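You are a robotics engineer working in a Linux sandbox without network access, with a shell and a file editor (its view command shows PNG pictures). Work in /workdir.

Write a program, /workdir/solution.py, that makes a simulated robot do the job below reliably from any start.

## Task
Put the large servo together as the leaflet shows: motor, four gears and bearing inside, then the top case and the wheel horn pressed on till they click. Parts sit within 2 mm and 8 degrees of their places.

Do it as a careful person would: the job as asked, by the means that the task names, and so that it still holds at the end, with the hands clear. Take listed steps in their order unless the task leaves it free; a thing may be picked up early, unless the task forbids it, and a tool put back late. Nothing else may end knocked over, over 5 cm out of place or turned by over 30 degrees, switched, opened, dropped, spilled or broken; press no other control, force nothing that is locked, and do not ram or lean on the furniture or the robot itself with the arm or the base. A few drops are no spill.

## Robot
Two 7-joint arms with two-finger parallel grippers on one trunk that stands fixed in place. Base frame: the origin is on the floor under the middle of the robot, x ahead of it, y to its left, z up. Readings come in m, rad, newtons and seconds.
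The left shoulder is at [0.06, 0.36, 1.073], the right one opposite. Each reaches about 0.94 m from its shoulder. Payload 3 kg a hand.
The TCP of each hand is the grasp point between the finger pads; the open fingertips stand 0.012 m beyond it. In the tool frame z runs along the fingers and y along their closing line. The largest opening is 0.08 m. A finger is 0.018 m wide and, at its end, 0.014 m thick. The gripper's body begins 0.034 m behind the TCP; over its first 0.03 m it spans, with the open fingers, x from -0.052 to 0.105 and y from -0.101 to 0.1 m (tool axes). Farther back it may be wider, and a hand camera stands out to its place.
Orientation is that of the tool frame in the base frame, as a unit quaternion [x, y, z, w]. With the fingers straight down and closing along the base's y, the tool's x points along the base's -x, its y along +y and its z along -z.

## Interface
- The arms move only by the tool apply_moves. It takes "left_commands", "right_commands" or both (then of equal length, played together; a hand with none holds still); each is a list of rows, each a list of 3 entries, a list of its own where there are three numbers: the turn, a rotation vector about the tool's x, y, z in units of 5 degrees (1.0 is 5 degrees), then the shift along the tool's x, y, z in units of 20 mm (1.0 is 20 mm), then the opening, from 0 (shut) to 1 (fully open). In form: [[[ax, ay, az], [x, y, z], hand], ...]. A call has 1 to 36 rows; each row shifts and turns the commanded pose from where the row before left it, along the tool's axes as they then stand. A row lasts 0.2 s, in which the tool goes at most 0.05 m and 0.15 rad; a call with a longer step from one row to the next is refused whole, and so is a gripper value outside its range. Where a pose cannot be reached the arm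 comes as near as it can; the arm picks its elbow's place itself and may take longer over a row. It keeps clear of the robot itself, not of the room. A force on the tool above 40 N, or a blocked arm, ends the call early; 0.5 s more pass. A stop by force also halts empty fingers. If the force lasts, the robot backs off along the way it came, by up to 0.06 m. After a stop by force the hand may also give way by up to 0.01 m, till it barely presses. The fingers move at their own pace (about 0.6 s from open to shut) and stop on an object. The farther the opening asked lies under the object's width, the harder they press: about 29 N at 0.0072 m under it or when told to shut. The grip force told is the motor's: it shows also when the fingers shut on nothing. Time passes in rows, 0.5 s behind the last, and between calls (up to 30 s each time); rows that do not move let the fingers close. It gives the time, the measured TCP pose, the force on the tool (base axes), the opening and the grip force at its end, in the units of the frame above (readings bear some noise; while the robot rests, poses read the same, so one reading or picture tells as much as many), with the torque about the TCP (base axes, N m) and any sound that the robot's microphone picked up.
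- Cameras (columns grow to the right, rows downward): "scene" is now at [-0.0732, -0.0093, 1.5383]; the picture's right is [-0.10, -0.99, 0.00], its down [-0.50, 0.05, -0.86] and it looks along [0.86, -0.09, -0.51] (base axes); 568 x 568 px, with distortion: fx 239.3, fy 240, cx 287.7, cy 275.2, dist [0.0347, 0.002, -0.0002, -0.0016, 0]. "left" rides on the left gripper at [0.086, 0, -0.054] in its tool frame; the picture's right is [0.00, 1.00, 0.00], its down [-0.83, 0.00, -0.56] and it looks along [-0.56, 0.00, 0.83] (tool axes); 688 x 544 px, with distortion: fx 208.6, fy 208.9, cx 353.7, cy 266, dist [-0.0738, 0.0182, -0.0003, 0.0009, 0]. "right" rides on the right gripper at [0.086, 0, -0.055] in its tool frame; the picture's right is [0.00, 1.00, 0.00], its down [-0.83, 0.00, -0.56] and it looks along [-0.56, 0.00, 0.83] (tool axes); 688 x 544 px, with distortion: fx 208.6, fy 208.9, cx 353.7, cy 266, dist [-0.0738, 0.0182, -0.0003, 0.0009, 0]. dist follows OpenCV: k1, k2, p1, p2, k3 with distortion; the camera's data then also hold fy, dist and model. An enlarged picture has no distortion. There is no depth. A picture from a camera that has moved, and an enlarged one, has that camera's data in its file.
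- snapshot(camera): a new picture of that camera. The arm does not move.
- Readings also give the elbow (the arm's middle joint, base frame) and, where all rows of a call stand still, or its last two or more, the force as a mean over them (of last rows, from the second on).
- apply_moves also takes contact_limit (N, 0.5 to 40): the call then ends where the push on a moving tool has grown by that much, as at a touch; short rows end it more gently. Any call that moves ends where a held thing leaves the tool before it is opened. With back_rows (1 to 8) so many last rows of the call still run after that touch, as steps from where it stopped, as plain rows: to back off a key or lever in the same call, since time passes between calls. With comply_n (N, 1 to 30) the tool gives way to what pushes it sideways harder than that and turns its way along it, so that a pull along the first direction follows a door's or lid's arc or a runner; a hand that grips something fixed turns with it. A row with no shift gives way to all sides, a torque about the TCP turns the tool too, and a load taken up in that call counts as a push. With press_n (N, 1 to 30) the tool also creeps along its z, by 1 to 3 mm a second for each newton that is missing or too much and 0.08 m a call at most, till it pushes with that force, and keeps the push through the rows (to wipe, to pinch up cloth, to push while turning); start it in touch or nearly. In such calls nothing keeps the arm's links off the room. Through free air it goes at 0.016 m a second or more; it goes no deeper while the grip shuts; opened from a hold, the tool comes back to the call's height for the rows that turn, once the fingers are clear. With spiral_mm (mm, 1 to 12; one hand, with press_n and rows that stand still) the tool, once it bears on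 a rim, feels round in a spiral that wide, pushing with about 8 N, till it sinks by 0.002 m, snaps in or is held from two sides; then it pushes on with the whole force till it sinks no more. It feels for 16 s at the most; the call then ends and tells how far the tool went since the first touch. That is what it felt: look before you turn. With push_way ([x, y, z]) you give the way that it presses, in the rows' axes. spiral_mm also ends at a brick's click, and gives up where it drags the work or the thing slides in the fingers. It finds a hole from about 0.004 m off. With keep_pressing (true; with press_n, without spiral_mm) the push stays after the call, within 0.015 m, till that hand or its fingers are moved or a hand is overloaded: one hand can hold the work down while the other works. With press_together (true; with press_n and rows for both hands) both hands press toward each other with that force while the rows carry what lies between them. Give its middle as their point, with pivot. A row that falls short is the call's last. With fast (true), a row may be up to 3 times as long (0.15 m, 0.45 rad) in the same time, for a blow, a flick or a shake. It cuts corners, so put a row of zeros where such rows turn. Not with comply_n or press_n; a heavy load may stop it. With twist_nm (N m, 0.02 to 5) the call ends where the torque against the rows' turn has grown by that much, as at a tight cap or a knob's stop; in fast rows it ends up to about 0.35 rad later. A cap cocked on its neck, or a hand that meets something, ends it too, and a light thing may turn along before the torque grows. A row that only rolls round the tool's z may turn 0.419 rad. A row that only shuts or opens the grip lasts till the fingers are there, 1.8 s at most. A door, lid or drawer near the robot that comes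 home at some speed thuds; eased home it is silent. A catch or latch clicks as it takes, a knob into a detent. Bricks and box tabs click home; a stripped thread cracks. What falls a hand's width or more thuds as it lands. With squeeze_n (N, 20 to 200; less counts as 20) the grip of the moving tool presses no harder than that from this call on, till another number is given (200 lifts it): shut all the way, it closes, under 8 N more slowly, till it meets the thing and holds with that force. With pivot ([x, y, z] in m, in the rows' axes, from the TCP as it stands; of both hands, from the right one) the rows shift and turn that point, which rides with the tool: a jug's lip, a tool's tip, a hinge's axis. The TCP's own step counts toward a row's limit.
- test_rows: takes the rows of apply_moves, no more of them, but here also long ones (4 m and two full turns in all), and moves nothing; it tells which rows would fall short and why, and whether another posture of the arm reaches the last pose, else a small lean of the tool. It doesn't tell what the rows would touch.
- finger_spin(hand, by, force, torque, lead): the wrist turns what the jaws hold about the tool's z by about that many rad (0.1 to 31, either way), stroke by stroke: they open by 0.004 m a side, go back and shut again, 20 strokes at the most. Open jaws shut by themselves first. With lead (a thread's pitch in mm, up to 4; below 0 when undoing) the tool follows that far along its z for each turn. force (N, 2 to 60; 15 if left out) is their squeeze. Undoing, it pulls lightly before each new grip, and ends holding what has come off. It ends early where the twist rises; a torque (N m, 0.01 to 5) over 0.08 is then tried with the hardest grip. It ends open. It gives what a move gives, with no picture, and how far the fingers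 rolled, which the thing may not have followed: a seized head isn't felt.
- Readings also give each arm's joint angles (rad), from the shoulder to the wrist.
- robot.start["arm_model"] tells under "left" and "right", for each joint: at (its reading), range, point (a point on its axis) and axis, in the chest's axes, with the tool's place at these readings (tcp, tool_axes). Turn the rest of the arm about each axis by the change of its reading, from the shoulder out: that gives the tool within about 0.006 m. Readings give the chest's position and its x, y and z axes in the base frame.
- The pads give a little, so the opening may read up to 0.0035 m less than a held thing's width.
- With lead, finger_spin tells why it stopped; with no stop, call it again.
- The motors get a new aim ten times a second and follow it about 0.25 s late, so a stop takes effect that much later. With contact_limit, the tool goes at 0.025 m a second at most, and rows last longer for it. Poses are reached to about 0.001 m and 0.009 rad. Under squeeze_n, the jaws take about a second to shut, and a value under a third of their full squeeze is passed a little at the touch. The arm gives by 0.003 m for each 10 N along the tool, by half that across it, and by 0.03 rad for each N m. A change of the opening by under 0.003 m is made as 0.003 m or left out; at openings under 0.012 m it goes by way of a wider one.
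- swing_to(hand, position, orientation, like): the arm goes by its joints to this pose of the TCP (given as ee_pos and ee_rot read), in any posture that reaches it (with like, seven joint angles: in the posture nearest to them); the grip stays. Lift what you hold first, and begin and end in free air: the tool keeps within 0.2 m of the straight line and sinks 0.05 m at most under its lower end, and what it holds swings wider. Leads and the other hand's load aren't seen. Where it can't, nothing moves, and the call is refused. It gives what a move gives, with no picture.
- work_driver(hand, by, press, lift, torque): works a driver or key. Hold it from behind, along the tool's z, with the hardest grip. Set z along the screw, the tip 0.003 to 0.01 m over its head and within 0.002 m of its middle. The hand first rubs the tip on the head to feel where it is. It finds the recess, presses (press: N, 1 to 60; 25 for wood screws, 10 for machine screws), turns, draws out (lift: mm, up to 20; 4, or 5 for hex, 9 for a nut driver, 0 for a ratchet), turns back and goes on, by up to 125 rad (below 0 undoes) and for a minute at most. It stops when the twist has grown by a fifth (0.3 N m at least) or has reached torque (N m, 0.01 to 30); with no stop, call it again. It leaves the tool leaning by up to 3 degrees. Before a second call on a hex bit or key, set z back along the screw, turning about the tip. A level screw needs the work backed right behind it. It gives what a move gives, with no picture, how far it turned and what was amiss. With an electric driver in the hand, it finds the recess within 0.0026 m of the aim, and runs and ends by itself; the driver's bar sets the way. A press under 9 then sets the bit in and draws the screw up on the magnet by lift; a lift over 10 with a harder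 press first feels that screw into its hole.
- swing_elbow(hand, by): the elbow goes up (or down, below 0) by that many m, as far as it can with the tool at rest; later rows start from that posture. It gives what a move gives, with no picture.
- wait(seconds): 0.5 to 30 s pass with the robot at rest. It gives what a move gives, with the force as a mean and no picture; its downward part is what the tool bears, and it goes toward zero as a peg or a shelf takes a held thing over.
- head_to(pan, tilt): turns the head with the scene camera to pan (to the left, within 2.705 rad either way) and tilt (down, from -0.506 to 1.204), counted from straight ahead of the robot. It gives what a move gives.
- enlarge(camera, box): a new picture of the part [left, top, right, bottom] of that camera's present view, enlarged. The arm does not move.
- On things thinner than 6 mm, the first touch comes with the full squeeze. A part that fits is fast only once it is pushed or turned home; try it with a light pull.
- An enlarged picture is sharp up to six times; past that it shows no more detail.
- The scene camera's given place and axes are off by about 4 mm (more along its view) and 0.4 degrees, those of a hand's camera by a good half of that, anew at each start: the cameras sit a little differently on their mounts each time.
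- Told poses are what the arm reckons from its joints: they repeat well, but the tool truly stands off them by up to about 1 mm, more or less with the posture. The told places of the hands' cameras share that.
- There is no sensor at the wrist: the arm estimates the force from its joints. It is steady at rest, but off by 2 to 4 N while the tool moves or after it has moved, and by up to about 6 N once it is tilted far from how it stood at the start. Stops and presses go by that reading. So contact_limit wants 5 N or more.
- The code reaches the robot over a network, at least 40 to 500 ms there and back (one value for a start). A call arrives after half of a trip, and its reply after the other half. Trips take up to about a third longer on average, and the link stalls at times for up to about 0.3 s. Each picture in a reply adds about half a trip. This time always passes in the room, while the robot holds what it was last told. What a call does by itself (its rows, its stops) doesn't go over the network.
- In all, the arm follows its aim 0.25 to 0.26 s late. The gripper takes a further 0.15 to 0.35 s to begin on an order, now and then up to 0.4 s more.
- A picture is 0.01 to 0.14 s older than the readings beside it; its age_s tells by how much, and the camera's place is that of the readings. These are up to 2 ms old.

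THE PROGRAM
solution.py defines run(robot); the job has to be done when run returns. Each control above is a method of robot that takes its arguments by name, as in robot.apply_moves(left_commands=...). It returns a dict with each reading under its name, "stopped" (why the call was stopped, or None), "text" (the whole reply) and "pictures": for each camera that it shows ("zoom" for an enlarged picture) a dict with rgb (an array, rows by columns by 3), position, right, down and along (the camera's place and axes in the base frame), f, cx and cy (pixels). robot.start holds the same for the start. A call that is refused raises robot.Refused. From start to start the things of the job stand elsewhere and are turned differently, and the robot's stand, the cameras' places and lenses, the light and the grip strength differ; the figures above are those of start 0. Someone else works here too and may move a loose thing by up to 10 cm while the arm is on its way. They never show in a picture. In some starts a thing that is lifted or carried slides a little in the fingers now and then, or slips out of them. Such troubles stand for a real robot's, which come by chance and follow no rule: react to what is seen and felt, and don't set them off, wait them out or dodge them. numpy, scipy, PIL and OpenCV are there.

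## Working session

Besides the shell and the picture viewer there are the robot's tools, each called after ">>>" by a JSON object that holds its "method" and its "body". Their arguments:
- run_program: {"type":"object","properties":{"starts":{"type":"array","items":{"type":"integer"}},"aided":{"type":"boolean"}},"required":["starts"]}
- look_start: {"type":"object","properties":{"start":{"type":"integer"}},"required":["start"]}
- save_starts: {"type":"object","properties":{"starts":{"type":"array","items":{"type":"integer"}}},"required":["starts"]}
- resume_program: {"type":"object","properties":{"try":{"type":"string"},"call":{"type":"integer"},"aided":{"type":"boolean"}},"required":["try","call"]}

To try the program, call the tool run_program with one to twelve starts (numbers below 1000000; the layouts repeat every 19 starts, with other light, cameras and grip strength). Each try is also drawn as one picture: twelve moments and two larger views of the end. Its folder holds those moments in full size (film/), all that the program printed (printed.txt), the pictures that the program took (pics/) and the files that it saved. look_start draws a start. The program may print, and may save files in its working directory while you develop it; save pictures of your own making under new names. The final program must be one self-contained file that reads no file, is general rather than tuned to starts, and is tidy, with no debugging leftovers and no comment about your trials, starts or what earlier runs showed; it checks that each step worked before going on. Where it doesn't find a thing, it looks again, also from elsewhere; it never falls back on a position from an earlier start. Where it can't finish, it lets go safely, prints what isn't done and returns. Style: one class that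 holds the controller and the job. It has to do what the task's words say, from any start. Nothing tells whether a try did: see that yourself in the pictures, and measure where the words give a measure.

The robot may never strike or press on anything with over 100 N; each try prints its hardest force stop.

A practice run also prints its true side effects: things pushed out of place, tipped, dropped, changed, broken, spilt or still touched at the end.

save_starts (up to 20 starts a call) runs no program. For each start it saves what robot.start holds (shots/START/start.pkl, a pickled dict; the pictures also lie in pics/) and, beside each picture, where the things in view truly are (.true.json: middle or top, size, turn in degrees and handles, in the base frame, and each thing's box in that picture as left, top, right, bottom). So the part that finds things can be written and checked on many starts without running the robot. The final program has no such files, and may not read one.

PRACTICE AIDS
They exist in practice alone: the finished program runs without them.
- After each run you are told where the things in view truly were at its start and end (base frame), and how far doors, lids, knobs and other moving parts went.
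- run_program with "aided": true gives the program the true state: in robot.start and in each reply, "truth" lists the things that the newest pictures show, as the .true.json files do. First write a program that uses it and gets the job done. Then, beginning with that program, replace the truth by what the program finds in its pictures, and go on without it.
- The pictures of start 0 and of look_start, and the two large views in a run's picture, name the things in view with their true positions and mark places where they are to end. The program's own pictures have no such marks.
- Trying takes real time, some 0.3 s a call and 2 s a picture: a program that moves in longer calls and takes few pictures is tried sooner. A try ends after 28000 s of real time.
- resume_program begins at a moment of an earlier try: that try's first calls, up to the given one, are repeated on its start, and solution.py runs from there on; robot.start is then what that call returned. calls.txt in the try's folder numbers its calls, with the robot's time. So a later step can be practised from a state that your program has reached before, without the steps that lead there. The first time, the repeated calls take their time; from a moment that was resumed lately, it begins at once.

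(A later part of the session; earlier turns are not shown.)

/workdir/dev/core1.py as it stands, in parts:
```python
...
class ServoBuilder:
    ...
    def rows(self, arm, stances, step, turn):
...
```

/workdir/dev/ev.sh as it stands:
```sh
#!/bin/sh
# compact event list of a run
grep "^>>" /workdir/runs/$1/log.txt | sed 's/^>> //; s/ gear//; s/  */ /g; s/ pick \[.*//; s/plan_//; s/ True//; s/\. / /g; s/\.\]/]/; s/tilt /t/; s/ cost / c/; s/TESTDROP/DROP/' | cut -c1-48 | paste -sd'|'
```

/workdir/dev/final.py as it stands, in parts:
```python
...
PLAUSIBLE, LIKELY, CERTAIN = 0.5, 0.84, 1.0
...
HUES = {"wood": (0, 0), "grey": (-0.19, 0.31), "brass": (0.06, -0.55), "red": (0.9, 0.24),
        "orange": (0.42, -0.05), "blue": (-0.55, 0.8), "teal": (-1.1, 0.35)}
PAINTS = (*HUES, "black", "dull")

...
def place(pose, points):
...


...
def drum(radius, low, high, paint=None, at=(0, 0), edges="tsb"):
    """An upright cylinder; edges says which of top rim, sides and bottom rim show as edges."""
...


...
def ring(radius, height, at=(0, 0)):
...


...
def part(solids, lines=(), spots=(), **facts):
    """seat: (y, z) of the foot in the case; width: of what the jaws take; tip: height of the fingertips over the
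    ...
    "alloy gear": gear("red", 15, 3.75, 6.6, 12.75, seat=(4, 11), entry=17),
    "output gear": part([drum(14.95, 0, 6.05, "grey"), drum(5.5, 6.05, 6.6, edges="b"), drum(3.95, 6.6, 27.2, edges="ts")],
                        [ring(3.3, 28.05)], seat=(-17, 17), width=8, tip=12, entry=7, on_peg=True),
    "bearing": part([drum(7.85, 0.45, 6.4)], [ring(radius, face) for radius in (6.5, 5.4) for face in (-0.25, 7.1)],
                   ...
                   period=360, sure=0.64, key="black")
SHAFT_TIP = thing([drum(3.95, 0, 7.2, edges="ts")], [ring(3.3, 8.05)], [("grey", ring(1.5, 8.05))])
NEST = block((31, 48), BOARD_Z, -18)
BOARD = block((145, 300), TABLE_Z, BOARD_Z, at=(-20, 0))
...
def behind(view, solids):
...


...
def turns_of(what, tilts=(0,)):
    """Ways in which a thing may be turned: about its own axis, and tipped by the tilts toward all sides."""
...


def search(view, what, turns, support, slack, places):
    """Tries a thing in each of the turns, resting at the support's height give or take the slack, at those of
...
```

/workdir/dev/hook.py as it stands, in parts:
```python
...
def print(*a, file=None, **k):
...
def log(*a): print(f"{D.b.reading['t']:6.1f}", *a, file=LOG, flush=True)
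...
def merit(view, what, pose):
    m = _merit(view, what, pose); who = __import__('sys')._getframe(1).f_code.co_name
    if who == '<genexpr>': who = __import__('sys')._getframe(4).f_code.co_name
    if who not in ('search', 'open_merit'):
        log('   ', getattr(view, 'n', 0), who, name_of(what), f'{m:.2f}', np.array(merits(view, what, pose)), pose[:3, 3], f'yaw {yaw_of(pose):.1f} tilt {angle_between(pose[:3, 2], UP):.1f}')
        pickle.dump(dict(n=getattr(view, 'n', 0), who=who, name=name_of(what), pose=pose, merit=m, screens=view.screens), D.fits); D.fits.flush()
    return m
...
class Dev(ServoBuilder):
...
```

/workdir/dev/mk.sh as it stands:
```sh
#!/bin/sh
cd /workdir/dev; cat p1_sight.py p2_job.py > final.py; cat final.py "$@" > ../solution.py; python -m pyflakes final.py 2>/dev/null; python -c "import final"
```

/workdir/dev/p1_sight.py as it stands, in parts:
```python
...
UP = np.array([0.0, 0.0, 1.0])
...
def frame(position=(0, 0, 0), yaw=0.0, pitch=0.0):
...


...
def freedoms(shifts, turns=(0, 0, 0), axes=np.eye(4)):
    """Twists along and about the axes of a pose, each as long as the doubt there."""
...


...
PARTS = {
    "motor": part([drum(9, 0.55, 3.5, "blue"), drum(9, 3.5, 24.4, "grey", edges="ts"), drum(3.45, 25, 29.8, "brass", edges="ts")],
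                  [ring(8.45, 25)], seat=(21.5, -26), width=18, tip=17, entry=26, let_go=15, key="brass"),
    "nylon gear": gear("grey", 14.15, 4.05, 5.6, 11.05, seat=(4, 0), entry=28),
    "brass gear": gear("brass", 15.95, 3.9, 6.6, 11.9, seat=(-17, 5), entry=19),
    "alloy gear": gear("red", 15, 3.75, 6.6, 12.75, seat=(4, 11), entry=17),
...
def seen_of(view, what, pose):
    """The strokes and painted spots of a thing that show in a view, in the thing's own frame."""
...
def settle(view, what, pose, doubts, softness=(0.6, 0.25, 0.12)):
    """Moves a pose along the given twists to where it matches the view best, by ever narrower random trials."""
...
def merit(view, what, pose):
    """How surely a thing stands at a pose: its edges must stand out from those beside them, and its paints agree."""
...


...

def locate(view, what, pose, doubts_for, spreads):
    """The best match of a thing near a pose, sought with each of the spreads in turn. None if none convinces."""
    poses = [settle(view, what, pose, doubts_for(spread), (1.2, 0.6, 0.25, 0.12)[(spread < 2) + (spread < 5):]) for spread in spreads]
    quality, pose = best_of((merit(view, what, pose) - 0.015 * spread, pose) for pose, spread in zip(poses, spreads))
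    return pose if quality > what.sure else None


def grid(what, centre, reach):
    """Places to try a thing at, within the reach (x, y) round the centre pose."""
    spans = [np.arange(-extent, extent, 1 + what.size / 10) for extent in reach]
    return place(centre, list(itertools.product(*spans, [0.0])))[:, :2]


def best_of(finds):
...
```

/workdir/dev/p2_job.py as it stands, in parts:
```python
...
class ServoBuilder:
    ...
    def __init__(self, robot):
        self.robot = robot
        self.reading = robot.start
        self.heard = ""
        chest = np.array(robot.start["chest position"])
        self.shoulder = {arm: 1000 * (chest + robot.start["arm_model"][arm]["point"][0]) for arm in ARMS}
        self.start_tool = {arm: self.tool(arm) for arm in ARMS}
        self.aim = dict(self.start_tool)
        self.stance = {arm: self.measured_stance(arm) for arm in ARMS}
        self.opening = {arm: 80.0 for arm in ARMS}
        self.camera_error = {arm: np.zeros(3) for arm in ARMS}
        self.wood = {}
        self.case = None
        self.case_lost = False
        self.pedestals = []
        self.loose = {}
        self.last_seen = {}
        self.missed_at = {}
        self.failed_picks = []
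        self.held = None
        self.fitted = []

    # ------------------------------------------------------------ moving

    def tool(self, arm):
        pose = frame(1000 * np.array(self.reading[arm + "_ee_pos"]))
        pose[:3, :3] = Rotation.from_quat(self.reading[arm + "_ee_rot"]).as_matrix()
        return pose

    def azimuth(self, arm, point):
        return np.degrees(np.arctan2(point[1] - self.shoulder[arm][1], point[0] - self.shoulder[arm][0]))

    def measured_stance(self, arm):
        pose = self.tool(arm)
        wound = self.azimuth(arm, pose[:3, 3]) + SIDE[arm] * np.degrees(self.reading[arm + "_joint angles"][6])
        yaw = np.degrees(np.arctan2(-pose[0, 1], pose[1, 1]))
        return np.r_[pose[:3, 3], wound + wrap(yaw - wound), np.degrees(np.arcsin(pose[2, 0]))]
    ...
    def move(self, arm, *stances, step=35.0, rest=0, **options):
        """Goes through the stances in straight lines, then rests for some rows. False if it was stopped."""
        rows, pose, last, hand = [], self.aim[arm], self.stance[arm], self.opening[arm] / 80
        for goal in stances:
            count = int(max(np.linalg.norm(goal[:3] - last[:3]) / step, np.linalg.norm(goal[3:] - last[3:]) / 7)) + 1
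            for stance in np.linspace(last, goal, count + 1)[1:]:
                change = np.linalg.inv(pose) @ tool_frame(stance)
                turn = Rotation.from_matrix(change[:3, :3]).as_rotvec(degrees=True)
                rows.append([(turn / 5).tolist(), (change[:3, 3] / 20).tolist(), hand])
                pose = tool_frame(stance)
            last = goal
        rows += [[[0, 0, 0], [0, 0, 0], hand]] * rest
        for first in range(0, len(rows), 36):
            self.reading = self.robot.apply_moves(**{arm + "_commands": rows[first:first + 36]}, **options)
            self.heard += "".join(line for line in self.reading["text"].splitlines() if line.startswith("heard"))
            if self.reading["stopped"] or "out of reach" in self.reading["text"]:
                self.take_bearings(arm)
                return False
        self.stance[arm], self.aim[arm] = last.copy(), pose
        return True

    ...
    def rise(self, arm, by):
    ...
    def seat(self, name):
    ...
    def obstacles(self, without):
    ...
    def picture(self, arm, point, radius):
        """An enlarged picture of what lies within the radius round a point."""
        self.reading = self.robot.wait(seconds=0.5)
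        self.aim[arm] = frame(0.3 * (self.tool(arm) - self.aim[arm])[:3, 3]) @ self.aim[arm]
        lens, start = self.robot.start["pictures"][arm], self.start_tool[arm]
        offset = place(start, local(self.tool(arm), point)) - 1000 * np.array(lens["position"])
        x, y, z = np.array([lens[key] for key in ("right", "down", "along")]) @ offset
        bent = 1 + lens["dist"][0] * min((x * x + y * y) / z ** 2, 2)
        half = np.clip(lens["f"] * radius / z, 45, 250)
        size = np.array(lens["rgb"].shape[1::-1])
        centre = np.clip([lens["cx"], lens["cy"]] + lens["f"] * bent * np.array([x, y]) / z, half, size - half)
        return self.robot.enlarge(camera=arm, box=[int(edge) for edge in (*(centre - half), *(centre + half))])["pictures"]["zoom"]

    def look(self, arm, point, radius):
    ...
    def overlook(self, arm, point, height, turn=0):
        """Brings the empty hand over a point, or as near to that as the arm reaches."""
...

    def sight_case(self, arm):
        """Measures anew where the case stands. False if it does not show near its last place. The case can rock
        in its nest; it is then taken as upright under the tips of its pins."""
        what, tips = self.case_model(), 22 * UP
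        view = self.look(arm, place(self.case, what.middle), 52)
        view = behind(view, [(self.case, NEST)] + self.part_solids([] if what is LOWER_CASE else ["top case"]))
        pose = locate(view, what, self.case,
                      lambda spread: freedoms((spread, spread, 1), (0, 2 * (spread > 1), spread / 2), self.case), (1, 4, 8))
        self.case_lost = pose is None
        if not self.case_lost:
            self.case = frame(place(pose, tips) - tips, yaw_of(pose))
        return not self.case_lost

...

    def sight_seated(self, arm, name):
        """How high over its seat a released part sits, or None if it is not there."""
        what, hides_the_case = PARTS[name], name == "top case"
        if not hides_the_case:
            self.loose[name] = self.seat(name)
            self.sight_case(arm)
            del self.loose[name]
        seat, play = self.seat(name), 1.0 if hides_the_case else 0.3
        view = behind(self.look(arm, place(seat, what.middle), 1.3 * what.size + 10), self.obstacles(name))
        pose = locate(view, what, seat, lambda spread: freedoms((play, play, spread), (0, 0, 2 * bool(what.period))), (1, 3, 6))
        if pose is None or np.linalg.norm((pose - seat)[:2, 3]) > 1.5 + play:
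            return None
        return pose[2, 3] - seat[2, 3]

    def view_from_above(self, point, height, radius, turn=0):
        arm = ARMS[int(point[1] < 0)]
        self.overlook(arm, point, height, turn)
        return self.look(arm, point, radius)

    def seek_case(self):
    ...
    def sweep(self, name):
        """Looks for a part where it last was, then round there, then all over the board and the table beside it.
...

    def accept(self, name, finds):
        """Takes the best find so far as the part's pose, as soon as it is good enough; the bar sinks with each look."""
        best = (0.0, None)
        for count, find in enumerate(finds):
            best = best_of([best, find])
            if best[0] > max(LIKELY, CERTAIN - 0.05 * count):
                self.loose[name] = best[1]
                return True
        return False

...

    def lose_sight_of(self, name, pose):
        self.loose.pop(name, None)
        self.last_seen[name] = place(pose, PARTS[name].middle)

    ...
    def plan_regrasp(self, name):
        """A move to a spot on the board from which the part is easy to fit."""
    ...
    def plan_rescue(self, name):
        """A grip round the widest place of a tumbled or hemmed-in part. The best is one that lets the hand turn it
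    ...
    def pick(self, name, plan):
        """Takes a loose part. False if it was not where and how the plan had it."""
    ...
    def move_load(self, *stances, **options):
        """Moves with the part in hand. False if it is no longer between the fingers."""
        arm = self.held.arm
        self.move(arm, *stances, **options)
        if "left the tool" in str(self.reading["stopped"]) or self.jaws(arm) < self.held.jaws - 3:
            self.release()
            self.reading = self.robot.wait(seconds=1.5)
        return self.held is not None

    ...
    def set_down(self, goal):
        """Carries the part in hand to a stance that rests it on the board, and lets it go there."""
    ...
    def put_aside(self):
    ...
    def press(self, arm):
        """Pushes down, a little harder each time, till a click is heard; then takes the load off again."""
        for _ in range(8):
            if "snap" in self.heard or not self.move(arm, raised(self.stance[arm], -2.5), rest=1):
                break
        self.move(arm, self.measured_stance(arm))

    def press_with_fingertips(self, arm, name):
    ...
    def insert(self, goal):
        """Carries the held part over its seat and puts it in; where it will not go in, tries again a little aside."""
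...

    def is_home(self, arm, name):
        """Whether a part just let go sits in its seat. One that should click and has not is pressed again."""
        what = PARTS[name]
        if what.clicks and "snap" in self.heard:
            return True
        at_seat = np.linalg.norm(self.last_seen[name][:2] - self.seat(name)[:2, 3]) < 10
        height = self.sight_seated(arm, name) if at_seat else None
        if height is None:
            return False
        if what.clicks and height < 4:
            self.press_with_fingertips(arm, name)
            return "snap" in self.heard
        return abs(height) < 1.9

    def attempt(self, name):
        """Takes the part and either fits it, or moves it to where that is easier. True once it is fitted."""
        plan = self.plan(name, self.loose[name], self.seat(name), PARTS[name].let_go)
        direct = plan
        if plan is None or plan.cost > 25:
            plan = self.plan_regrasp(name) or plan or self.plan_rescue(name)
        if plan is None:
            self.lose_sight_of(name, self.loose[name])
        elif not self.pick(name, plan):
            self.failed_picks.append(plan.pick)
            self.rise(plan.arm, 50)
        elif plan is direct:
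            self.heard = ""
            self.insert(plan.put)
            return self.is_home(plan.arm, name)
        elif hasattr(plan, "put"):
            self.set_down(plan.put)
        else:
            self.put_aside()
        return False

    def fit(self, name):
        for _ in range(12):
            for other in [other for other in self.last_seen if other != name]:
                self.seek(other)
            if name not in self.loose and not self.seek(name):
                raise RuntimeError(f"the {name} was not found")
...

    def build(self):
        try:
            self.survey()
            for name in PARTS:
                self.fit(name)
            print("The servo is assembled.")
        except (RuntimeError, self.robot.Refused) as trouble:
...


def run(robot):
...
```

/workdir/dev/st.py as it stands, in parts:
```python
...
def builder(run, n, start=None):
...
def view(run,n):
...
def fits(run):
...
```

>>> {"method": "run_program", "body": {"starts": [19,20,22,23,24,28,29,30]}}

```text
start 19: the program ran to its end; ended at 522 s after 271 calls; force stops 0; side effects: none; picture: runs/024_start19/film.png
truly, at the start (base frame, m): servo motor middle [0.647, 0.082, 0.767], turned 14.0 degrees; nylon gear middle [0.815, 0.175, 0.766], turned -90.0 degrees; brass gear middle [0.705, 0.09, 0.766], turned -90.0 degrees; alloy gear middle [0.815, 0.085, 0.767], turned -90.0 degrees; output gear middle [0.705, 0.18, 0.774], turned -90.0 degrees; ball bearing middle [0.705, -0.155, 0.764], turned -90.0 degrees; servo top case middle [0.637, -0.309, 0.77], turned -89.0 degrees; wheel horn middle [0.699, -0.273, 0.759], turned 45.0 degrees; gear grease jar middle [0.64, 0.32, 0.769], turned -90.0 degrees; canopy polish bottle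 middle [0.715, 0.32, 0.789], turned -90.0 degrees; bearing oil bottle middle [0.79, 0.32, 0.78], turned -90.0 degrees; folded teal t-shirt middle [0.688, -0.485, 0.771], turned -89.0 degrees; folded teal t-shirt middle [0.697, -0.492, 0.75], turned -91.0 degrees; lower servo case middle [0.775, -0.04, 0.783], turned -90.0 degrees; servo building board middle [0.755, -0.04, 0.754], turned -90.0 degrees
truly, at the end (base frame, m): servo motor middle [0.775, -0.018, 0.775], turned 53.0 degrees; nylon gear middle [0.776, -0.036, 0.791], turned 177.0 degrees; brass gear middle [0.776, -0.056, 0.797], turned -37.0 degrees; alloy gear middle [0.775, -0.036, 0.803], turned -150.0 degrees; output gear middle [0.776, -0.056, 0.817], turned -100.0 degrees; ball bearing middle [0.776, -0.056, 0.814], turned -60.0 degrees; servo top case middle [0.776, -0.039, 0.804], turned -90.0 degrees; wheel horn middle [0.776, -0.056, 0.83], turned 90.0 degrees; gear grease jar middle [0.64, 0.32, 0.769], turned -90.0 degrees; folded teal t-shirt middle [0.688, -0.485, 0.771], turned -89.0 degrees; canopy polish bottle middle [0.715, 0.32, 0.789], turned -90.0 degrees; folded teal t-shirt middle [0.697, -0.492, 0.75], turned -91.0 degrees; red towel middle [0.73, 0.487, 0.763], its own corners [[0.682, 0.47, 0.745], [0.672, 0.405, 0.746], [0.792, 0.502, 0.745], [0.777, 0.589, 0.752]], 21% lying open; caddy middle [0.745, 0.485, 0.756], turned -90.0 degrees; bearing oil bottle middle [0.79, 0.32, 0.78], turned -90.0 degrees
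240 spiral nylon gear
The servo is assembled.

start 20: the program ran to its end; ended at 766 s after 192 calls; force stops 0; side effects: none; picture: runs/024_start20/film.png
truly, at the start (base frame, m): servo motor middle [0.87, 0.022, 0.767], turned 62.0 degrees; nylon gear middle [0.815, 0.225, 0.766], turned -90.0 degrees; brass gear middle [0.705, 0.14, 0.766], turned -90.0 degrees; alloy gear middle [0.815, 0.135, 0.767], turned -90.0 degrees; output gear middle [0.705, 0.23, 0.774], turned -90.0 degrees; ball bearing middle [0.705, -0.105, 0.764], turned -90.0 degrees; servo top case middle [0.619, -0.183, 0.77], turned 80.0 degrees; wheel horn middle [0.708, -0.263, 0.759], turned 92.0 degrees; gear grease jar middle [0.64, 0.37, 0.769], turned -90.0 degrees; canopy polish bottle middle [0.715, 0.37, 0.789], turned -90.0 degrees; folded teal t-shirt middle [0.688, -0.435, 0.771], turned -89.0 degrees; bearing oil bottle middle [0.79, 0.37, 0.78], turned -90.0 degrees; folded teal t-shirt middle [0.697, -0.442, 0.75], turned -91.0 degrees; red towel middle [0.73, 0.537, 0.763], its own corners [[0.682, 0.52, 0.745], [0.672, 0.455, 0.746], [0.792, 0.552, 0.745], [0.777, 0.639, 0.752]], 21% lying open
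truly, at the end (base frame, m): servo motor middle [0.775, 0.031, 0.775], turned 12.0 degrees; nylon gear middle [0.815, 0.225, 0.766], turned -90.0 degrees; brass gear middle [0.705, 0.14, 0.766], turned -90.0 degrees; alloy gear middle [0.815, 0.135, 0.767], turned -90.0 degrees; output gear middle [0.705, 0.23, 0.774], turned -90.0 degrees; ball bearing middle [0.705, -0.105, 0.764], turned -90.0 degrees; servo top case middle [0.619, -0.183, 0.77], turned 80.0 degrees; wheel horn middle [0.708, -0.263, 0.759], turned 92.0 degrees; gear grease jar middle [0.64, 0.37, 0.769], turned -90.0 degrees; folded teal t-shirt middle [0.688, -0.435, 0.771], turned -89.0 degrees; canopy polish bottle middle [0.715, 0.37, 0.789], turned -90.0 degrees; folded teal t-shirt middle [0.697, -0.442, 0.75], turned -91.0 degrees; red towel middle [0.73, 0.537, 0.763], its own corners [[0.682, 0.52, 0.745], [0.672, 0.455, 0.746], [0.792, 0.552, 0.745], [0.777, 0.639, 0.752]], 21% lying open; bearing oil bottle middle [0.79, 0.37, 0.78], turned -90.0 degrees; caddy middle [0.745, 0.535, 0.756], turned -90.0 degrees
145 sight_seated motor -3.829772720709002
158 seek motor True [776.  30. 758.] tilt 3
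158 plan_rescue motor None
248 seek motor True [775.  31. 761.] tilt 0
248 plan_rescue motor None
273 seek motor True [775.  30. 759.] tilt 2
273 plan_rescue motor None
313 seek motor True [770.  29. 760.] tilt 12
Stopped: the motor could not be put into its place. Not fitted: motor, nylon gear, brass gear, alloy gear, output gear, bearing, top case, horn.

start 22: the program ran to its end; ended at 479 s after 271 calls; force stops 0; side effects: none; picture: runs/024_start22/film.png
truly, at the start (base frame, m): servo motor middle [0.83, -0.144, 0.767], turned -131.0 degrees; nylon gear middle [0.815, 0.225, 0.766], turned -90.0 degrees; brass gear middle [0.705, 0.14, 0.766], turned -90.0 degrees; alloy gear middle [0.815, 0.135, 0.767], turned -90.0 degrees; output gear middle [0.705, 0.23, 0.774], turned -90.0 degrees; ball bearing middle [0.705, -0.105, 0.764], turned -90.0 degrees; servo top case middle [0.808, -0.254, 0.77], turned -62.0 degrees; wheel horn middle [0.625, -0.23, 0.759], turned -53.0 degrees; folded teal t-shirt middle [0.688, -0.435, 0.771], turned -89.0 degrees; gear grease jar middle [0.64, 0.37, 0.769], turned -90.0 degrees; canopy polish bottle middle [0.715, 0.37, 0.789], turned -90.0 degrees; folded teal t-shirt middle [0.697, -0.442, 0.75], turned -91.0 degrees; lower servo case middle [0.775, 0.01, 0.783], turned -90.0 degrees; bearing oil bottle middle [0.79, 0.37, 0.78], turned -90.0 degrees; servo building board middle [0.755, 0.01, 0.754], turned -90.0 degrees
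truly, at the end (base frame, m): servo motor middle [0.776, 0.031, 0.775], turned -71.0 degrees; nylon gear middle [0.776, 0.014, 0.791], turned -160.0 degrees; brass gear middle [0.775, -0.007, 0.797], turned -128.0 degrees; alloy gear middle [0.775, 0.014, 0.803], turned -159.0 degrees; output gear middle [0.775, -0.007, 0.817], turned -179.0 degrees; ball bearing middle [0.776, -0.007, 0.814], turned -59.0 degrees; servo top case middle [0.775, 0.01, 0.804], turned -90.0 degrees; wheel horn middle [0.775, -0.007, 0.83], turned 1.0 degrees; gear grease jar middle [0.64, 0.37, 0.769], turned -90.0 degrees; folded teal t-shirt middle [0.688, -0.435, 0.771], turned -89.0 degrees; canopy polish bottle middle [0.715, 0.37, 0.789], turned -90.0 degrees; folded teal t-shirt middle [0.697, -0.442, 0.75], turned -91.0 degrees; red towel middle [0.73, 0.537, 0.763], its own corners [[0.682, 0.52, 0.745], [0.672, 0.455, 0.746], [0.792, 0.552, 0.745], [0.777, 0.639, 0.752]], 21% lying open; bearing oil bottle middle [0.79, 0.37, 0.78], turned -90.0 degrees; caddy middle [0.745, 0.535, 0.756], turned -90.0 degrees
266 spiral brass gear
The servo is assembled.

start 23: the program ran to its end; ended at 440 s after 266 calls; force stops 0; side effects: none; picture: runs/024_start23/film.png
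truly, at the start (base frame, m): servo motor middle [0.668, 0.13, 0.767], turned 153.0 degrees; nylon gear middle [0.815, 0.175, 0.766], turned -90.0 degrees; brass gear middle [0.705, 0.09, 0.766], turned -90.0 degrees; alloy gear middle [0.815, 0.085, 0.767], turned -90.0 degrees; output gear middle [0.705, 0.18, 0.774], turned -90.0 degrees; ball bearing middle [0.705, -0.155, 0.764], turned -90.0 degrees; servo top case middle [0.777, -0.284, 0.77], turned -136.0 degrees; wheel horn middle [0.682, -0.322, 0.759], turned 80.0 degrees; gear grease jar middle [0.64, 0.32, 0.769], turned -90.0 degrees; canopy polish bottle middle [0.715, 0.32, 0.789], turned -90.0 degrees; bearing oil bottle middle [0.79, 0.32, 0.78], turned -90.0 degrees; lower servo case middle [0.775, -0.04, 0.783], turned -90.0 degrees; servo building board middle [0.755, -0.04, 0.754], turned -90.0 degrees; red towel middle [0.73, 0.487, 0.763], its own corners [[0.682, 0.47, 0.745], [0.672, 0.405, 0.746], [0.792, 0.502, 0.745], [0.777, 0.589, 0.752]], 21% lying open; caddy middle [0.745, 0.485, 0.756], turned -90.0 degrees; folded teal t-shirt middle [0.688, -0.485, 0.771], turned -89.0 degrees
truly, at the end (base frame, m): servo motor middle [0.776, -0.018, 0.775], turned -167.0 degrees; nylon gear middle [0.776, -0.036, 0.791], turned 179.0 degrees; brass gear middle [0.776, -0.056, 0.797], turned -42.0 degrees; alloy gear middle [0.776, -0.036, 0.803], turned -139.0 degrees; output gear middle [0.776, -0.056, 0.817], turned -99.0 degrees; ball bearing middle [0.776, -0.056, 0.814], turned -59.0 degrees; servo top case middle [0.775, -0.04, 0.804], turned -90.0 degrees; wheel horn middle [0.776, -0.056, 0.83], turned -179.0 degrees; gear grease jar middle [0.64, 0.32, 0.769], turned -90.0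 degrees; folded teal t-shirt middle [0.688, -0.485, 0.771], turned -89.0 degrees; canopy polish bottle middle [0.715, 0.32, 0.789], turned -90.0 degrees; folded teal t-shirt middle [0.697, -0.492, 0.75], turned -91.0 degrees; red towel middle [0.73, 0.487, 0.763], its own corners [[0.682, 0.47, 0.745], [0.672, 0.405, 0.746], [0.792, 0.502, 0.745], [0.777, 0.589, 0.752]], 21% lying open; caddy middle [0.745, 0.485, 0.756], turned -90.0 degrees; bearing oil bottle middle [0.79, 0.32, 0.78], turned -90.0 degrees
194 spiral nylon gear
The servo is assembled.

start 24: the program ran to its end; ended at 1028 s after 464 calls; force stops 0; side effects: none; picture: runs/024_start24/film.png
truly, at the start (base frame, m): servo motor middle [0.627, 0.083, 0.767], turned 154.0 degrees; nylon gear middle [0.815, 0.225, 0.766], turned -90.0 degrees; brass gear middle [0.705, 0.14, 0.766], turned -90.0 degrees; alloy gear middle [0.815, 0.135, 0.767], turned -90.0 degrees; output gear middle [0.705, 0.23, 0.774], turned -90.0 degrees; ball bearing middle [0.705, -0.105, 0.764], turned -90.0 degrees; servo top case middle [0.819, -0.167, 0.77], turned -72.0 degrees; wheel horn middle [0.716, -0.275, 0.759], turned -63.0 degrees; gear grease jar middle [0.64, 0.37, 0.769], turned -90.0 degrees; canopy polish bottle middle [0.715, 0.37, 0.789], turned -90.0 degrees; bearing oil bottle middle [0.79, 0.37, 0.78], turned -90.0 degrees; red towel middle [0.73, 0.537, 0.763], its own corners [[0.682, 0.52, 0.745], [0.672, 0.455, 0.746], [0.792, 0.552, 0.745], [0.777, 0.639, 0.752]], 21% lying open; lower servo case middle [0.775, 0.01, 0.783], turned -90.0 degrees; servo building board middle [0.755, 0.01, 0.754], turned -90.0 degrees; caddy middle [0.745, 0.535, 0.756], turned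 -90.0 degrees; folded teal t-shirt middle [0.688, -0.435, 0.771], turned -89.0 degrees
truly, at the end (base frame, m): servo motor middle [0.775, 0.029, 0.775], turned 112.0 degrees; nylon gear middle [0.775, 0.013, 0.791], turned -153.0 degrees; brass gear middle [0.775, -0.008, 0.797], turned 49.0 degrees; alloy gear middle [0.775, 0.013, 0.803], turned -148.0 degrees; output gear middle [0.775, -0.008, 0.817], turned 169.0 degrees; ball bearing middle [0.775, -0.008, 0.814], turned -57.0 degrees; servo top case middle [0.775, 0.009, 0.804], turned -90.0 degrees; wheel horn middle [0.775, -0.008, 0.83], turned 1.0 degrees; gear grease jar middle [0.64, 0.37, 0.769], turned -90.0 degrees; folded teal t-shirt middle [0.688, -0.435, 0.771], turned -89.0 degrees; canopy polish bottle middle [0.715, 0.37, 0.789], turned -90.0 degrees; folded teal t-shirt middle [0.697, -0.442, 0.75], turned -91.0 degrees; red towel middle [0.73, 0.537, 0.763], its own corners [[0.682, 0.52, 0.745], [0.672, 0.455, 0.746], [0.792, 0.552, 0.745], [0.777, 0.639, 0.752]], 21% lying open; bearing oil bottle middle [0.79, 0.37, 0.78], turned -90.0 degrees; caddy middle [0.745, 0.535, 0.756], turned -90.0 degrees
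172 LOST motor [746.  41. 823.] 
230 seek motor True [718.  49. 761.] tilt 90
308 spiral motor
355 spiral nylon gear
382 LOST brass gear [757.  32. 836.] 
392 seek brass gear True [726.  60. 765.] tilt 140
392 plan_rescue brass gear left cost 123 pick [725.  66. 768. -70. -27.] p
432 pick brass gear False left cost 123 pick [725.  66. 768. -70. -27.] pu
The servo is assembled.

start 28: the program ran to its end; ended at 482 s after 259 calls; force stops 0; side effects: none; picture: runs/024_start28/film.png
truly, at the start (base frame, m): servo motor middle [0.639, 0.08, 0.767], turned -155.0 degrees; nylon gear middle [0.815, 0.225, 0.766], turned -90.0 degrees; brass gear middle [0.705, 0.14, 0.766], turned -90.0 degrees; alloy gear middle [0.815, 0.135, 0.767], turned -90.0 degrees; output gear middle [0.705, 0.23, 0.774], turned -90.0 degrees; ball bearing middle [0.705, -0.105, 0.764], turned -90.0 degrees; servo top case middle [0.692, -0.279, 0.77], turned -180.0 degrees; wheel horn middle [0.804, -0.252, 0.759], turned -23.0 degrees; gear grease jar middle [0.64, 0.37, 0.769], turned -90.0 degrees; canopy polish bottle middle [0.715, 0.37, 0.789], turned -90.0 degrees; bearing oil bottle middle [0.79, 0.37, 0.78], turned -90.0 degrees; folded teal t-shirt middle [0.688, -0.435, 0.771], turned -89.0 degrees; red towel middle [0.73, 0.537, 0.763], its own corners [[0.682, 0.52, 0.745], [0.672, 0.455, 0.746], [0.792, 0.552, 0.745], [0.777, 0.639, 0.752]], 21% lying open; folded teal t-shirt middle [0.697, -0.442, 0.75], turned -91.0 degrees
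truly, at the end (base frame, m): servo motor middle [0.776, 0.031, 0.775], turned -115.0 degrees; nylon gear middle [0.776, 0.014, 0.791], turned -160.0 degrees; brass gear middle [0.776, -0.007, 0.797], turned -130.0 degrees; alloy gear middle [0.776, 0.014, 0.803], turned -149.0 degrees; output gear middle [0.775, -0.006, 0.817], turned -178.0 degrees; ball bearing middle [0.776, -0.006, 0.814], turned -60.0 degrees; servo top case middle [0.776, 0.01, 0.804], turned -90.0 degrees; wheel horn middle [0.775, -0.006, 0.83], turned 90.0 degrees; gear grease jar middle [0.64, 0.37, 0.769], turned -90.0 degrees; folded teal t-shirt middle [0.688, -0.435, 0.771], turned -89.0 degrees; canopy polish bottle middle [0.715, 0.37, 0.789], turned -90.0 degrees; folded teal t-shirt middle [0.697, -0.442, 0.75], turned -91.0 degrees; red towel middle [0.73, 0.537, 0.763], its own corners [[0.682, 0.52, 0.745], [0.672, 0.455, 0.746], [0.792, 0.552, 0.745], [0.777, 0.639, 0.752]], 21% lying open; bearing oil bottle middle [0.79, 0.37, 0.78], turned -90.0 degrees; caddy middle [0.745, 0.535, 0.756], turned -90.0 degrees
332 spiral output gear
The servo is assembled.

start 29: the program ran to its end; ended at 442 s after 275 calls; force stops 0; side effects: none; picture: runs/024_start29/film.png
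truly, at the start (base frame, m): servo motor middle [0.888, -0.127, 0.767], turned 108.0 degrees; nylon gear middle [0.815, 0.225, 0.766], turned -90.0 degrees; brass gear middle [0.705, 0.14, 0.766], turned -90.0 degrees; alloy gear middle [0.815, 0.135, 0.767], turned -90.0 degrees; output gear middle [0.705, 0.23, 0.774], turned -90.0 degrees; ball bearing middle [0.705, -0.105, 0.764], turned -90.0 degrees; servo top case middle [0.827, -0.264, 0.77], turned -17.0 degrees; wheel horn middle [0.825, -0.179, 0.759], turned 133.0 degrees; folded teal t-shirt middle [0.688, -0.435, 0.771], turned -89.0 degrees; canopy polish bottle middle [0.715, 0.37, 0.789], turned -90.0 degrees; gear grease jar middle [0.64, 0.37, 0.769], turned -90.0 degrees; folded teal t-shirt middle [0.697, -0.442, 0.75], turned -91.0 degrees; bearing oil bottle middle [0.79, 0.37, 0.78], turned -90.0 degrees; red towel middle [0.73, 0.537, 0.763], its own corners [[0.682, 0.52, 0.745], [0.672, 0.455, 0.746], [0.792, 0.552, 0.745], [0.777, 0.639, 0.752]], 21% lying open; caddy middle [0.745, 0.535, 0.756], turned -90.0 degrees
truly, at the end (base frame, m): servo motor middle [0.776, 0.031, 0.775], turned 168.0 degrees; nylon gear middle [0.775, 0.014, 0.791], turned -160.0 degrees; brass gear middle [0.775, -0.006, 0.797], turned -129.0 degrees; alloy gear middle [0.775, 0.014, 0.803], turned -148.0 degrees; output gear middle [0.775, -0.006, 0.817], turned -179.0 degrees; ball bearing middle [0.775, -0.006, 0.814], turned -60.0 degrees; servo top case middle [0.775, 0.01, 0.804], turned -90.0 degrees; wheel horn middle [0.775, -0.006, 0.83], turned 136.0 degrees; gear grease jar middle [0.64, 0.37, 0.769], turned -90.0 degrees; folded teal t-shirt middle [0.688, -0.435, 0.771], turned -89.0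 degrees; canopy polish bottle middle [0.715, 0.37, 0.789], turned -90.0 degrees; folded teal t-shirt middle [0.697, -0.442, 0.75], turned -91.0 degrees; red towel middle [0.73, 0.537, 0.763], its own corners [[0.682, 0.52, 0.745], [0.672, 0.455, 0.746], [0.792, 0.552, 0.745], [0.777, 0.639, 0.752]], 21% lying open; bearing oil bottle middle [0.79, 0.37, 0.78], turned -90.0 degrees; caddy middle [0.745, 0.535, 0.756], turned -90.0 degrees
201 spiral brass gear
242 spiral alloy gear
323 plan_regrasp top case right cost 19 pick [ 827. -264.  782.  163.   20
356 seek top case True [ 739. -189.  751.] tilt 0
The servo is assembled.

start 30: the program ran to its end; ended at 527 s after 257 calls; force stops 0; side effects: none; picture: runs/024_start30/film.png
truly, at the start (base frame, m): servo motor middle [0.843, -0.029, 0.767], turned 59.0 degrees; nylon gear middle [0.815, 0.225, 0.766], turned -90.0 degrees; brass gear middle [0.705, 0.14, 0.766], turned -90.0 degrees; alloy gear middle [0.815, 0.135, 0.767], turned -90.0 degrees; output gear middle [0.705, 0.23, 0.774], turned -90.0 degrees; ball bearing middle [0.705, -0.105, 0.764], turned -90.0 degrees; servo top case middle [0.752, -0.217, 0.77], turned -173.0 degrees; wheel horn middle [0.614, -0.212, 0.759], turned 177.0 degrees; canopy polish bottle middle [0.715, 0.37, 0.789], turned -90.0 degrees; gear grease jar middle [0.64, 0.37, 0.769], turned -90.0 degrees; folded teal t-shirt middle [0.688, -0.435, 0.771], turned -89.0 degrees; bearing oil bottle middle [0.79, 0.37, 0.78], turned -90.0 degrees; folded teal t-shirt middle [0.697, -0.442, 0.75], turned -91.0 degrees; lower servo case middle [0.775, 0.01, 0.783], turned -90.0 degrees; servo building board middle [0.755, 0.01, 0.754], turned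 -90.0 degrees; red towel middle [0.73, 0.537, 0.763], its own corners [[0.682, 0.52, 0.745], [0.672, 0.455, 0.746], [0.792, 0.552, 0.745], [0.777, 0.639, 0.752]], 21% lying open
truly, at the end (base frame, m): servo motor middle [0.776, 0.031, 0.775], turned 109.0 degrees; nylon gear middle [0.775, 0.013, 0.791], turned -159.0 degrees; brass gear middle [0.776, -0.008, 0.797], turned -126.0 degrees; alloy gear middle [0.775, 0.013, 0.803], turned -157.0 degrees; output gear middle [0.776, -0.007, 0.817], turned -176.0 degrees; ball bearing middle [0.776, -0.007, 0.814], turned -60.0 degrees; servo top case middle [0.776, 0.01, 0.804], turned -90.0 degrees; wheel horn middle [0.776, -0.007, 0.83], turned -180.0 degrees; gear grease jar middle [0.64, 0.37, 0.769], turned -90.0 degrees; folded teal t-shirt middle [0.688, -0.435, 0.771], turned -89.0 degrees; canopy polish bottle middle [0.715, 0.37, 0.789], turned -90.0 degrees; folded teal t-shirt middle [0.697, -0.442, 0.75], turned -91.0 degrees; red towel middle [0.73, 0.537, 0.763], its own corners [[0.682, 0.52, 0.745], [0.672, 0.455, 0.746], [0.792, 0.552, 0.745], [0.777, 0.639, 0.752]], 21% lying open; bearing oil bottle middle [0.79, 0.37, 0.78], turned -90.0 degrees; caddy middle [0.745, 0.535, 0.756], turned -90.0 degrees
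359 spiral output gear
The servo is assembled.
```

```bash
cd /workdir/dev; awk '$1>120 && $1<146' ../runs/024_start20/log.txt | grep -v "search\|open_m" | cut -c1-125 | awk '{k=$2$3; if(k!=p||$3=="sight_seated")print; p=k}' | sed 's/  */ /g' | tail -11; ./ev.sh 024_start24 | cut -c190-; CROP=1.6 python sf.py 024_start20 $(grep "sight_seated motor [01]" ../runs/024_start20/log.txt | head -1 | awk '{print $2-1":case",$2":motor"}') && python -c "
import cv2; cv2.imwrite('/tmp/a.png',cv2.resize(cv2.imread('/tmp/a.png'),None,fx=.8,fy=.8))"
```

```text
 131.4 17 sight_held motor 1.71 [0.76 0.48 0.63] [774.69 31.82 793.69] yaw -49.8 tilt 0.4
 133.8 18 sight_case case 1.30 [0.76 0.48 0.36] [775.32 10.05 785.49] yaw -0.0 tilt 0.0
 133.8 line_up motor [774.82 31.93 791.01 -90. -34.03] hold [17.32 0.5 26.33] (1.7s)
 135.9 at [ 0.38 0.27 -0.11] [ 2. -0.2 1.6]
 137.9 at [-0.02 -0.23 -0.01] [0.6 0.5 1.2]
 137.9 slide_in motor short -2.0054099417625366 (0.0s)
 142.6 19 sight_case case 1.03 [0.71 0.44 0.25] [775.07 10.2 785.29] yaw 0.1 tilt 0.0
 145.4 20 sight_seated motor 1.53 [0.85 0.43 0.49] [775.08 31.57 759.53] yaw 0.1 tilt 0.0
 145.4 20 sight_seated motor 1.53 [0.85 0.43 0.49] [775.08 31.58 759.54] yaw 0.1 tilt 0.0
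 145.4 20 sight_seated motor 1.68 [0.83 0.42 1. ] [775.05 31.83 755.46] yaw 0.1 tilt 0.0
 145.4 sight_seated motor -3.829772720709002 (1.6s)
ick brass False left c123|448 seek top case [ 819 -167 751] t0|464 seek horn [ 716 -275 752] t0|482 seek brass [725 60 763] t141|482 rescue brass left c124|536 put_aside |549 seek brass [648 55 766] t90|549 rescue brass right c3|604 LOST brass [649 49 790] |604 put_aside |618 seek brass [621 76 751] t0|639 LOST brass [671 49 774] |648 seek brass [641 65 752] t0|668 LOST brass [705 32 782] |678 seek brass [681 44 751] t0|752 pick output False left c5|805 seek output [706 229 760] t0|973 LOST horn [ 753 -109 805] |982 seek horn [ 750 -131 751] t0|The servo is assembled.
```

View /tmp/a.png

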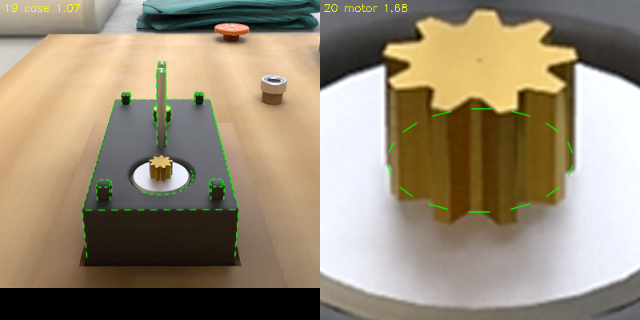

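```bash
cd /workdir/dev; for t in "425 433" "740 753"; do set -- $t; awk -v a=$1 -v b=$2 '$1>a && $1<b' ../runs/024_start24/log.txt | grep -v "search\|open_m" | sed 's/  */ /g; s/stopped in.*short/short/' | cut -c1-110 | awk '{k=$2$3; if(k!=p)print; p=k}' | tail -4; done; grep -h "inspect" ../runs/024_start24/log.txt | awk '$1>752 && $1<806' | cut -c1-100; python - <<'E'
s=open('p1_sight.py').read()
old=s[s.index('def locate('):s.index('def grid(')]
new='''def locate(view, what, pose, doubts_for, spreads):
    """The best match of a thing near a pose, sought with each of the spreads in turn. None if none convinces."""
    finds, expected = [], seen_of(view, what, pose).share + 1e-9
    for spread in spreads:
        found = settle(view, what, pose, doubts_for(spread), (1.2, 0.6, 0.25, 0.12)[(spread < 2) + (spread < 5):])
        shown = min(1, 1.25 * seen_of(view, what, found).share / expected)
        finds.append((merit(view, what, found) * shown - 0.015 * spread, found))
    quality, found = best_of(finds)
    return found if quality > what.sure else None


'''
open('p1_sight.py','w').write(s.replace(old,new))
s=open('hook.py').read()
s=s.replace("if who == '<genexpr>': who = __import__('sys')._getframe(4).f_code.co_name","if who == 'locate': who = __import__('sys')._getframe(2).f_code.co_name")
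open('hook.py','w').write(s)
E
./mk.sh hook.py; python - <<'E'
from st import *
f=[f for f in fits('024_start20') if f['n']==20][0]; v=view('024_start20',20); v.screens=f['screens']; w=PARTS['motor']; seat=v.d['case']@frame((0,*w.seat))
for dz in (0,-1,-2,-4,2): print(dz, round(seen_of(v,w,frame(dz*UP)@seat).share,2),end='; ')
print(locate(v,w,seat,lambda s:freedoms((.3,.3,s)),(1,3,6))[:3,3]-seat[:3,3])
E
```

```text
 429.0 at [ 0.22 -0.1 -0.48] [0.3 1. 2.1]
 430.1 47 sight_loose brass gear 1.51 [0.78 0.37 0.95] [725.6 60.68 764.59] yaw 98.9 tilt 141.2
 432.0 stop short [-0.68 -0.44 -7.34] [0.2 2.2 1.5]
 432.0 pick brass gear False left cost 123 pick [725. 66. 768. -70. -27.] put [] jaws 39.7 (1.4s)
 745.3 85 sight_seated alloy gear 1.50 [0.81 0.35 0.59] [776.9 12.05 796.91] yaw 0.1 tilt 0.0
 745.3 sight_seated alloy gear -0.07899159248631804 (1.4s)
 752.0 86 sight_loose output gear 0.76 [0.5 0.31 0.28] [704.88 228.33 760.1 ] yaw 0.0 tilt 0.0
 752.0 pick output gear False left cost 5 pick [706. 230. 785. 40. -14.] put [776. -9. 829. -50. -14.] jaws 24
 761.9 inspect v88 output gear [706. 230. 773.] 0.96 [706. 229. 760.] tilt 0 (40.7s)
 805.0 inspect v91 output gear [811. 379. 756.] 0.53 [791. 371. 768.] tilt 151 (53.2s)
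0 0.23; -1 0.23; -2 0.18; -4 0.13; 2 0.67; [ 0.04 -0.13  0.24]
```

```bash
cd /workdir/dev; cat > ms2.py <<'E'
import glob, collections, sys, re, numpy as np
T=collections.defaultdict(dict)
for f in sorted(sum((glob.glob(f'../runs/{a}*/log.txt') for a in sys.argv[1:]),[])):
    r=f.split('/')[2]
    for l in open(f):
        m=re.match(r'\s*[\d.]+\s+(\d+) (sight_\w+|line_up) ([a-z ]+) (-?[\d.]+) \[([^\]]+)\]',l)
        if m:
            k=(m[3],m[2][6:]); n=(r[1:3]+'_'+r[9:],int(m[1])); v=(float(m[4]),float(m[5].split()[2]))
            T[k][n]=max(T[k].get(n,(0,0)),v)
for k in sorted(T):
    L=sorted((v,n) for n,v in T[k].items())
    if L[0][0][0]<1.05: print(k[0][:6],k[1],len(L),'med',L[len(L)//2][0][0],' '.join(f'{v[0]}/{v[1]}({n[0]}:{n[1]})' for v,n in L[:4] if v[0]<1.05))
E
python ms2.py 020 024
```

```text
bearin held 20 med 1.13 0.95/0.24(24_24:102) 0.95/0.24(24_24:104) 1.03/0.33(24_22:61)
case case 214 med 1.29 0.76/0.43(20_2:47) 0.84/0.2(24_24:84) 0.9/0.2(24_24:81) 0.9/0.28(24_28:43)
output loose 21 med 1.19 0.76/0.28(24_24:86) 0.8/0.32(24_24:92) 0.83/0.31(24_24:93) 0.87/0.41(24_22:49)
tip p 40 med 1.42 0.75/0.09(24_24:104) 0.76/0.07(24_24:102) 0.81/0.13(24_24:122) 0.9/0.19(24_22:59)
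```

```bash
cd /workdir/dev; cp final.py finalb.py; python - <<'E'
s=open('p1_sight.py').read()
s=s.replace('''part([drum(14.95, 0, 6.05, "grey"), drum(5.5''','''part([drum(14.95, 0, 6.05, "dull"), drum(5.5''').replace("tip=12, entry=7, on_peg=True)",'tip=12, entry=7, on_peg=True, key="grey")')
s=s.replace('''[("grey", ring(1.5, 8.05))])''','''[("dull", ring(1.5, 8.05))])''')
s=s.replace('''PAINTS = (*HUES, "black", "dull")''','''# Dull is bare metal, which may show grey or mirror the board.
PAINTS = (*HUES, "black", "dull")''')
open('p1_sight.py','w').write(s)

s=open('p2_job.py').read()
a,b=s.index('    def accept('),s.index('    def lose_sight_of(')
s=s[:a]+'''    def accept(self, name, finds, at_last=CERTAIN):
        """Takes the best find so far as the part's pose, as soon as it is good enough. The bar sinks with each look,
        and to at_last when there are no more."""
        best = (0.0, None)
        for count, find in enumerate(finds):
            best = best_of([best, find])
            if best[0] > max(LIKELY, CERTAIN - 0.05 * count):
                at_last = 0.0
                break
        if best[0] > at_last:
            self.loose[name] = best[1]
        return name in self.loose

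    def seek(self, name):
        return self.accept(name, self.sweep(name), at_last=1.3 * PLAUSIBLE)

'''+s[b:]
# every reply is noted in one place
s=s.replace('''    # ------------------------------------------------------------ moving

''','''    # ------------------------------------------------------------ moving

    def note(self, reply):
        self.reading = reply
        self.clicked |= any(line.startswith("heard") and "snap" in line for line in reply["text"].splitlines())

''')
s=s.replace('''            self.reading = self.robot.apply_moves(**{arm + "_commands": rows[first:first + 36]}, **options)
            self.heard += "".join(line for line in self.reading["text"].splitlines() if line.startswith("heard"))
''','''            self.note(self.robot.apply_moves(**{arm + "_commands": rows[first:first + 36]}, **options))
''')
s=s.replace("self.reading = self.robot.wait(seconds=0.5)","self.note(self.robot.wait(seconds=0.5))").replace("self.reading = self.robot.wait(seconds=1.5)","self.note(self.robot.wait(seconds=1.5))")
s=s.replace('        self.heard = ""\n        chest','        self.clicked = False\n        chest').replace('if "snap" in self.heard or not','if self.clicked or not')
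a,b=s.index('    def is_home('),s.index('    def build(')
s=s[:a]+'''    def is_home(self, arm, name):
        """Whether a part that was let go at its seat sits right. One that should click and has not is pressed again."""
        what = PARTS[name]
        if what.clicks and self.clicked:
            return True
        height = self.sight_seated(arm, name)
        if height is not None and what.clicks and height < 4:
            self.press_with_fingertips(arm, name)
            height = 0.0 if self.clicked else self.sight_seated(arm, name)
        return height is not None and -1.9 < height < (0.7 if what.clicks else 1.9)

    def near_seat(self, name, middle, height):
        offset = middle - place(self.seat(name), PARTS[name].middle)
        return np.linalg.norm(offset[:2]) < 6 and offset[2] < height

    def attempt(self, name):
        """Takes the part and either fits it, or moves it to where that is easier. True once it is fitted."""
        what, source = PARTS[name], self.loose[name]
        if self.near_seat(name, place(source, what.middle), 5):
            self.overlook("right", source[:3, 3], 80, turn=-15 * self.tries)
            if self.is_home("right", name):
                return True
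        plan = direct = self.plan(name, source, self.seat(name), what.let_go)
        if plan is None or plan.cost > 25:
            plan = self.plan_regrasp(name) or plan or self.plan_rescue(name)
        if plan is None:
            self.lose_sight_of(name, source)
        elif not self.pick(name, plan):
            self.failed_picks.append(plan.pick)
            self.rise(plan.arm, 50)
        elif plan is direct:
            self.clicked = False
            self.insert(plan.put)
            return self.near_seat(name, self.last_seen[name], 60) and self.is_home(plan.arm, name)
        elif hasattr(plan, "put"):
            self.set_down(plan.put)
        else:
            self.put_aside()
        return False

    def fit(self, name):
        self.clicked = False
        for _ in range(16):
            for other in [other for other in self.last_seen if other != name]:
                self.seek(other)
            if name not in self.loose and not self.seek(name):
                raise RuntimeError(f"the {name} was not found")
            if self.attempt(name):
                self.last_seen.pop(name, None)
                self.loose.pop(name, None)
                return self.fitted.append(name)
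            if self.case_lost:
                self.seek_case()
        raise RuntimeError(f"the {name} could not be put into its place")

'''+s[b:]
s=s.replace('self.overlook("right", source[:3, 3], 80, turn=-15 * self.tries)','self.overlook("right", self.case[:3, 3], 90)')
old=s[s.index('    def sight_seated('):s.index('    def view_from_above(')]
new='''    def sight_seated(self, arm, name):
        """How high over its seat a released part sits, or None if it is not there."""
        what, hides_the_case = PARTS[name], name == "top case"
        if not hides_the_case:
            self.sight_case(arm, [(self.seat(name), solid) for solid in what.solids])
        seat, play = self.seat(name), 1.0 if hides_the_case else 0.3
        view = behind(self.look(arm, place(seat, what.middle), 1.3 * what.size + 10), self.obstacles(name))
        pose = locate(view, what, seat, lambda spread: freedoms((play, play, spread), (0, 0, 2 * bool(what.period))), (1, 3, 6))
        if pose is None or np.linalg.norm((pose - seat)[:2, 3]) > 1.5 + play:
            return None
        return pose[2, 3] - seat[2, 3]

'''
s=s.replace(old,new).replace("def sight_case(self, arm):","def sight_case(self, arm, screens=()):").replace('''behind(view, [(self.case, NEST)] + self.part''','''behind(view, [(self.case, NEST), *screens] + self.part''')
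open('p2_job.py','w').write(s)
s=open('hook.py').read().replace("s.heard","s.clicked").replace("self.heard","self.clicked"); open('hook.py','w').write(s)
E
./mk.sh hook.py; grep -n "heard" final.py; cat > t33.py <<'E'
from st import *
import finalb as B, glob, multiprocessing as mp
def one(run):
    b,d=builder(run,len(glob.glob(f'../runs/{run}/v0[01]*.pkl'))-2); out=[]
    known={n:p for n,p in b.loose.items() if n in('top case','alloy gear','horn','brass gear')}; t=b.loose['output gear'][:2,3]; b.loose=known; b.fitted=[]; b.pedestals=[]; b.held=None
    for M in (B,F):
        w=M.PARTS['output gear']; P=grid(w,b.case@frame(BOARD.at),BOARD.half+12)
        fs=[f for n in range(1,9) for f in M.search(behind(view(run,n),b.obstacles('x')),w,turns_of(w),b.case[2,3]-26,.7,P)]
        out.append('%.2f/%.2f'%tuple(max([q for q,p in fs if (np.linalg.norm(p[:2,3]-t)<5)==k],default=0) for k in (True,False)))
    return run[9:]+' '+'>'.join(out)
if __name__=='__main__':
    with mp.Pool(2) as P: print(' | '.join(P.map(one,[r.split('/')[2] for r in sorted(glob.glob('../runs/02[04]*'))],1)))
E
OMP_NUM_THREADS=1 python t33.py
```

```text
545:        self.clicked |= any(line.startswith("heard") and "snap" in line for line in reply["text"].splitlines())
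1056:        """Pushes down, a little harder each time, till a click is heard; then takes the load off again."""
2 0.91/0.74>0.91/0.74 | 6 0.99/0.76>0.99/0.76 | 8 0.98/0.76>0.98/0.76 | 19 1.00/0.76>1.04/0.76 | 20 1.02/0.77>1.02/0.77 | 22 0.92/0.74>0.92/0.74 | 23 1.04/0.76>1.04/0.76 | 24 0.85/0.74>0.85/0.74 | 28 0.98/0.73>0.98/0.73 | 29 1.02/0.75>1.02/0.76 | 30 1.03/0.76>1.03/0.76
```

```bash
cd /workdir/dev; cat > paths.py <<'E'

# ---- test hook: rarely used paths
ONCE = set()
def once(k): return k not in ONCE and not ONCE.add(k)
_pr, _ih, _lu = Dev.press, Dev.is_home, Dev.line_up
Dev.press = lambda s, arm: None if s.held and once(('press', s.held.name)) else _pr(s, arm)
Dev.is_home = lambda s, arm, n: False if n in ('motor', 'brass gear', 'bearing', 'horn') and once(('home', n)) else _ih(s, arm, n)
def line_up(s):
    if s.held.name == 'alloy gear' and once('case'): s.case = frame((-25, 20, 0)) @ s.case; print('CASE SHIFTED')
    return _lu(s)
Dev.line_up = line_up
E
./mk.sh hook.py paths.py
```

```text
(no output)
```

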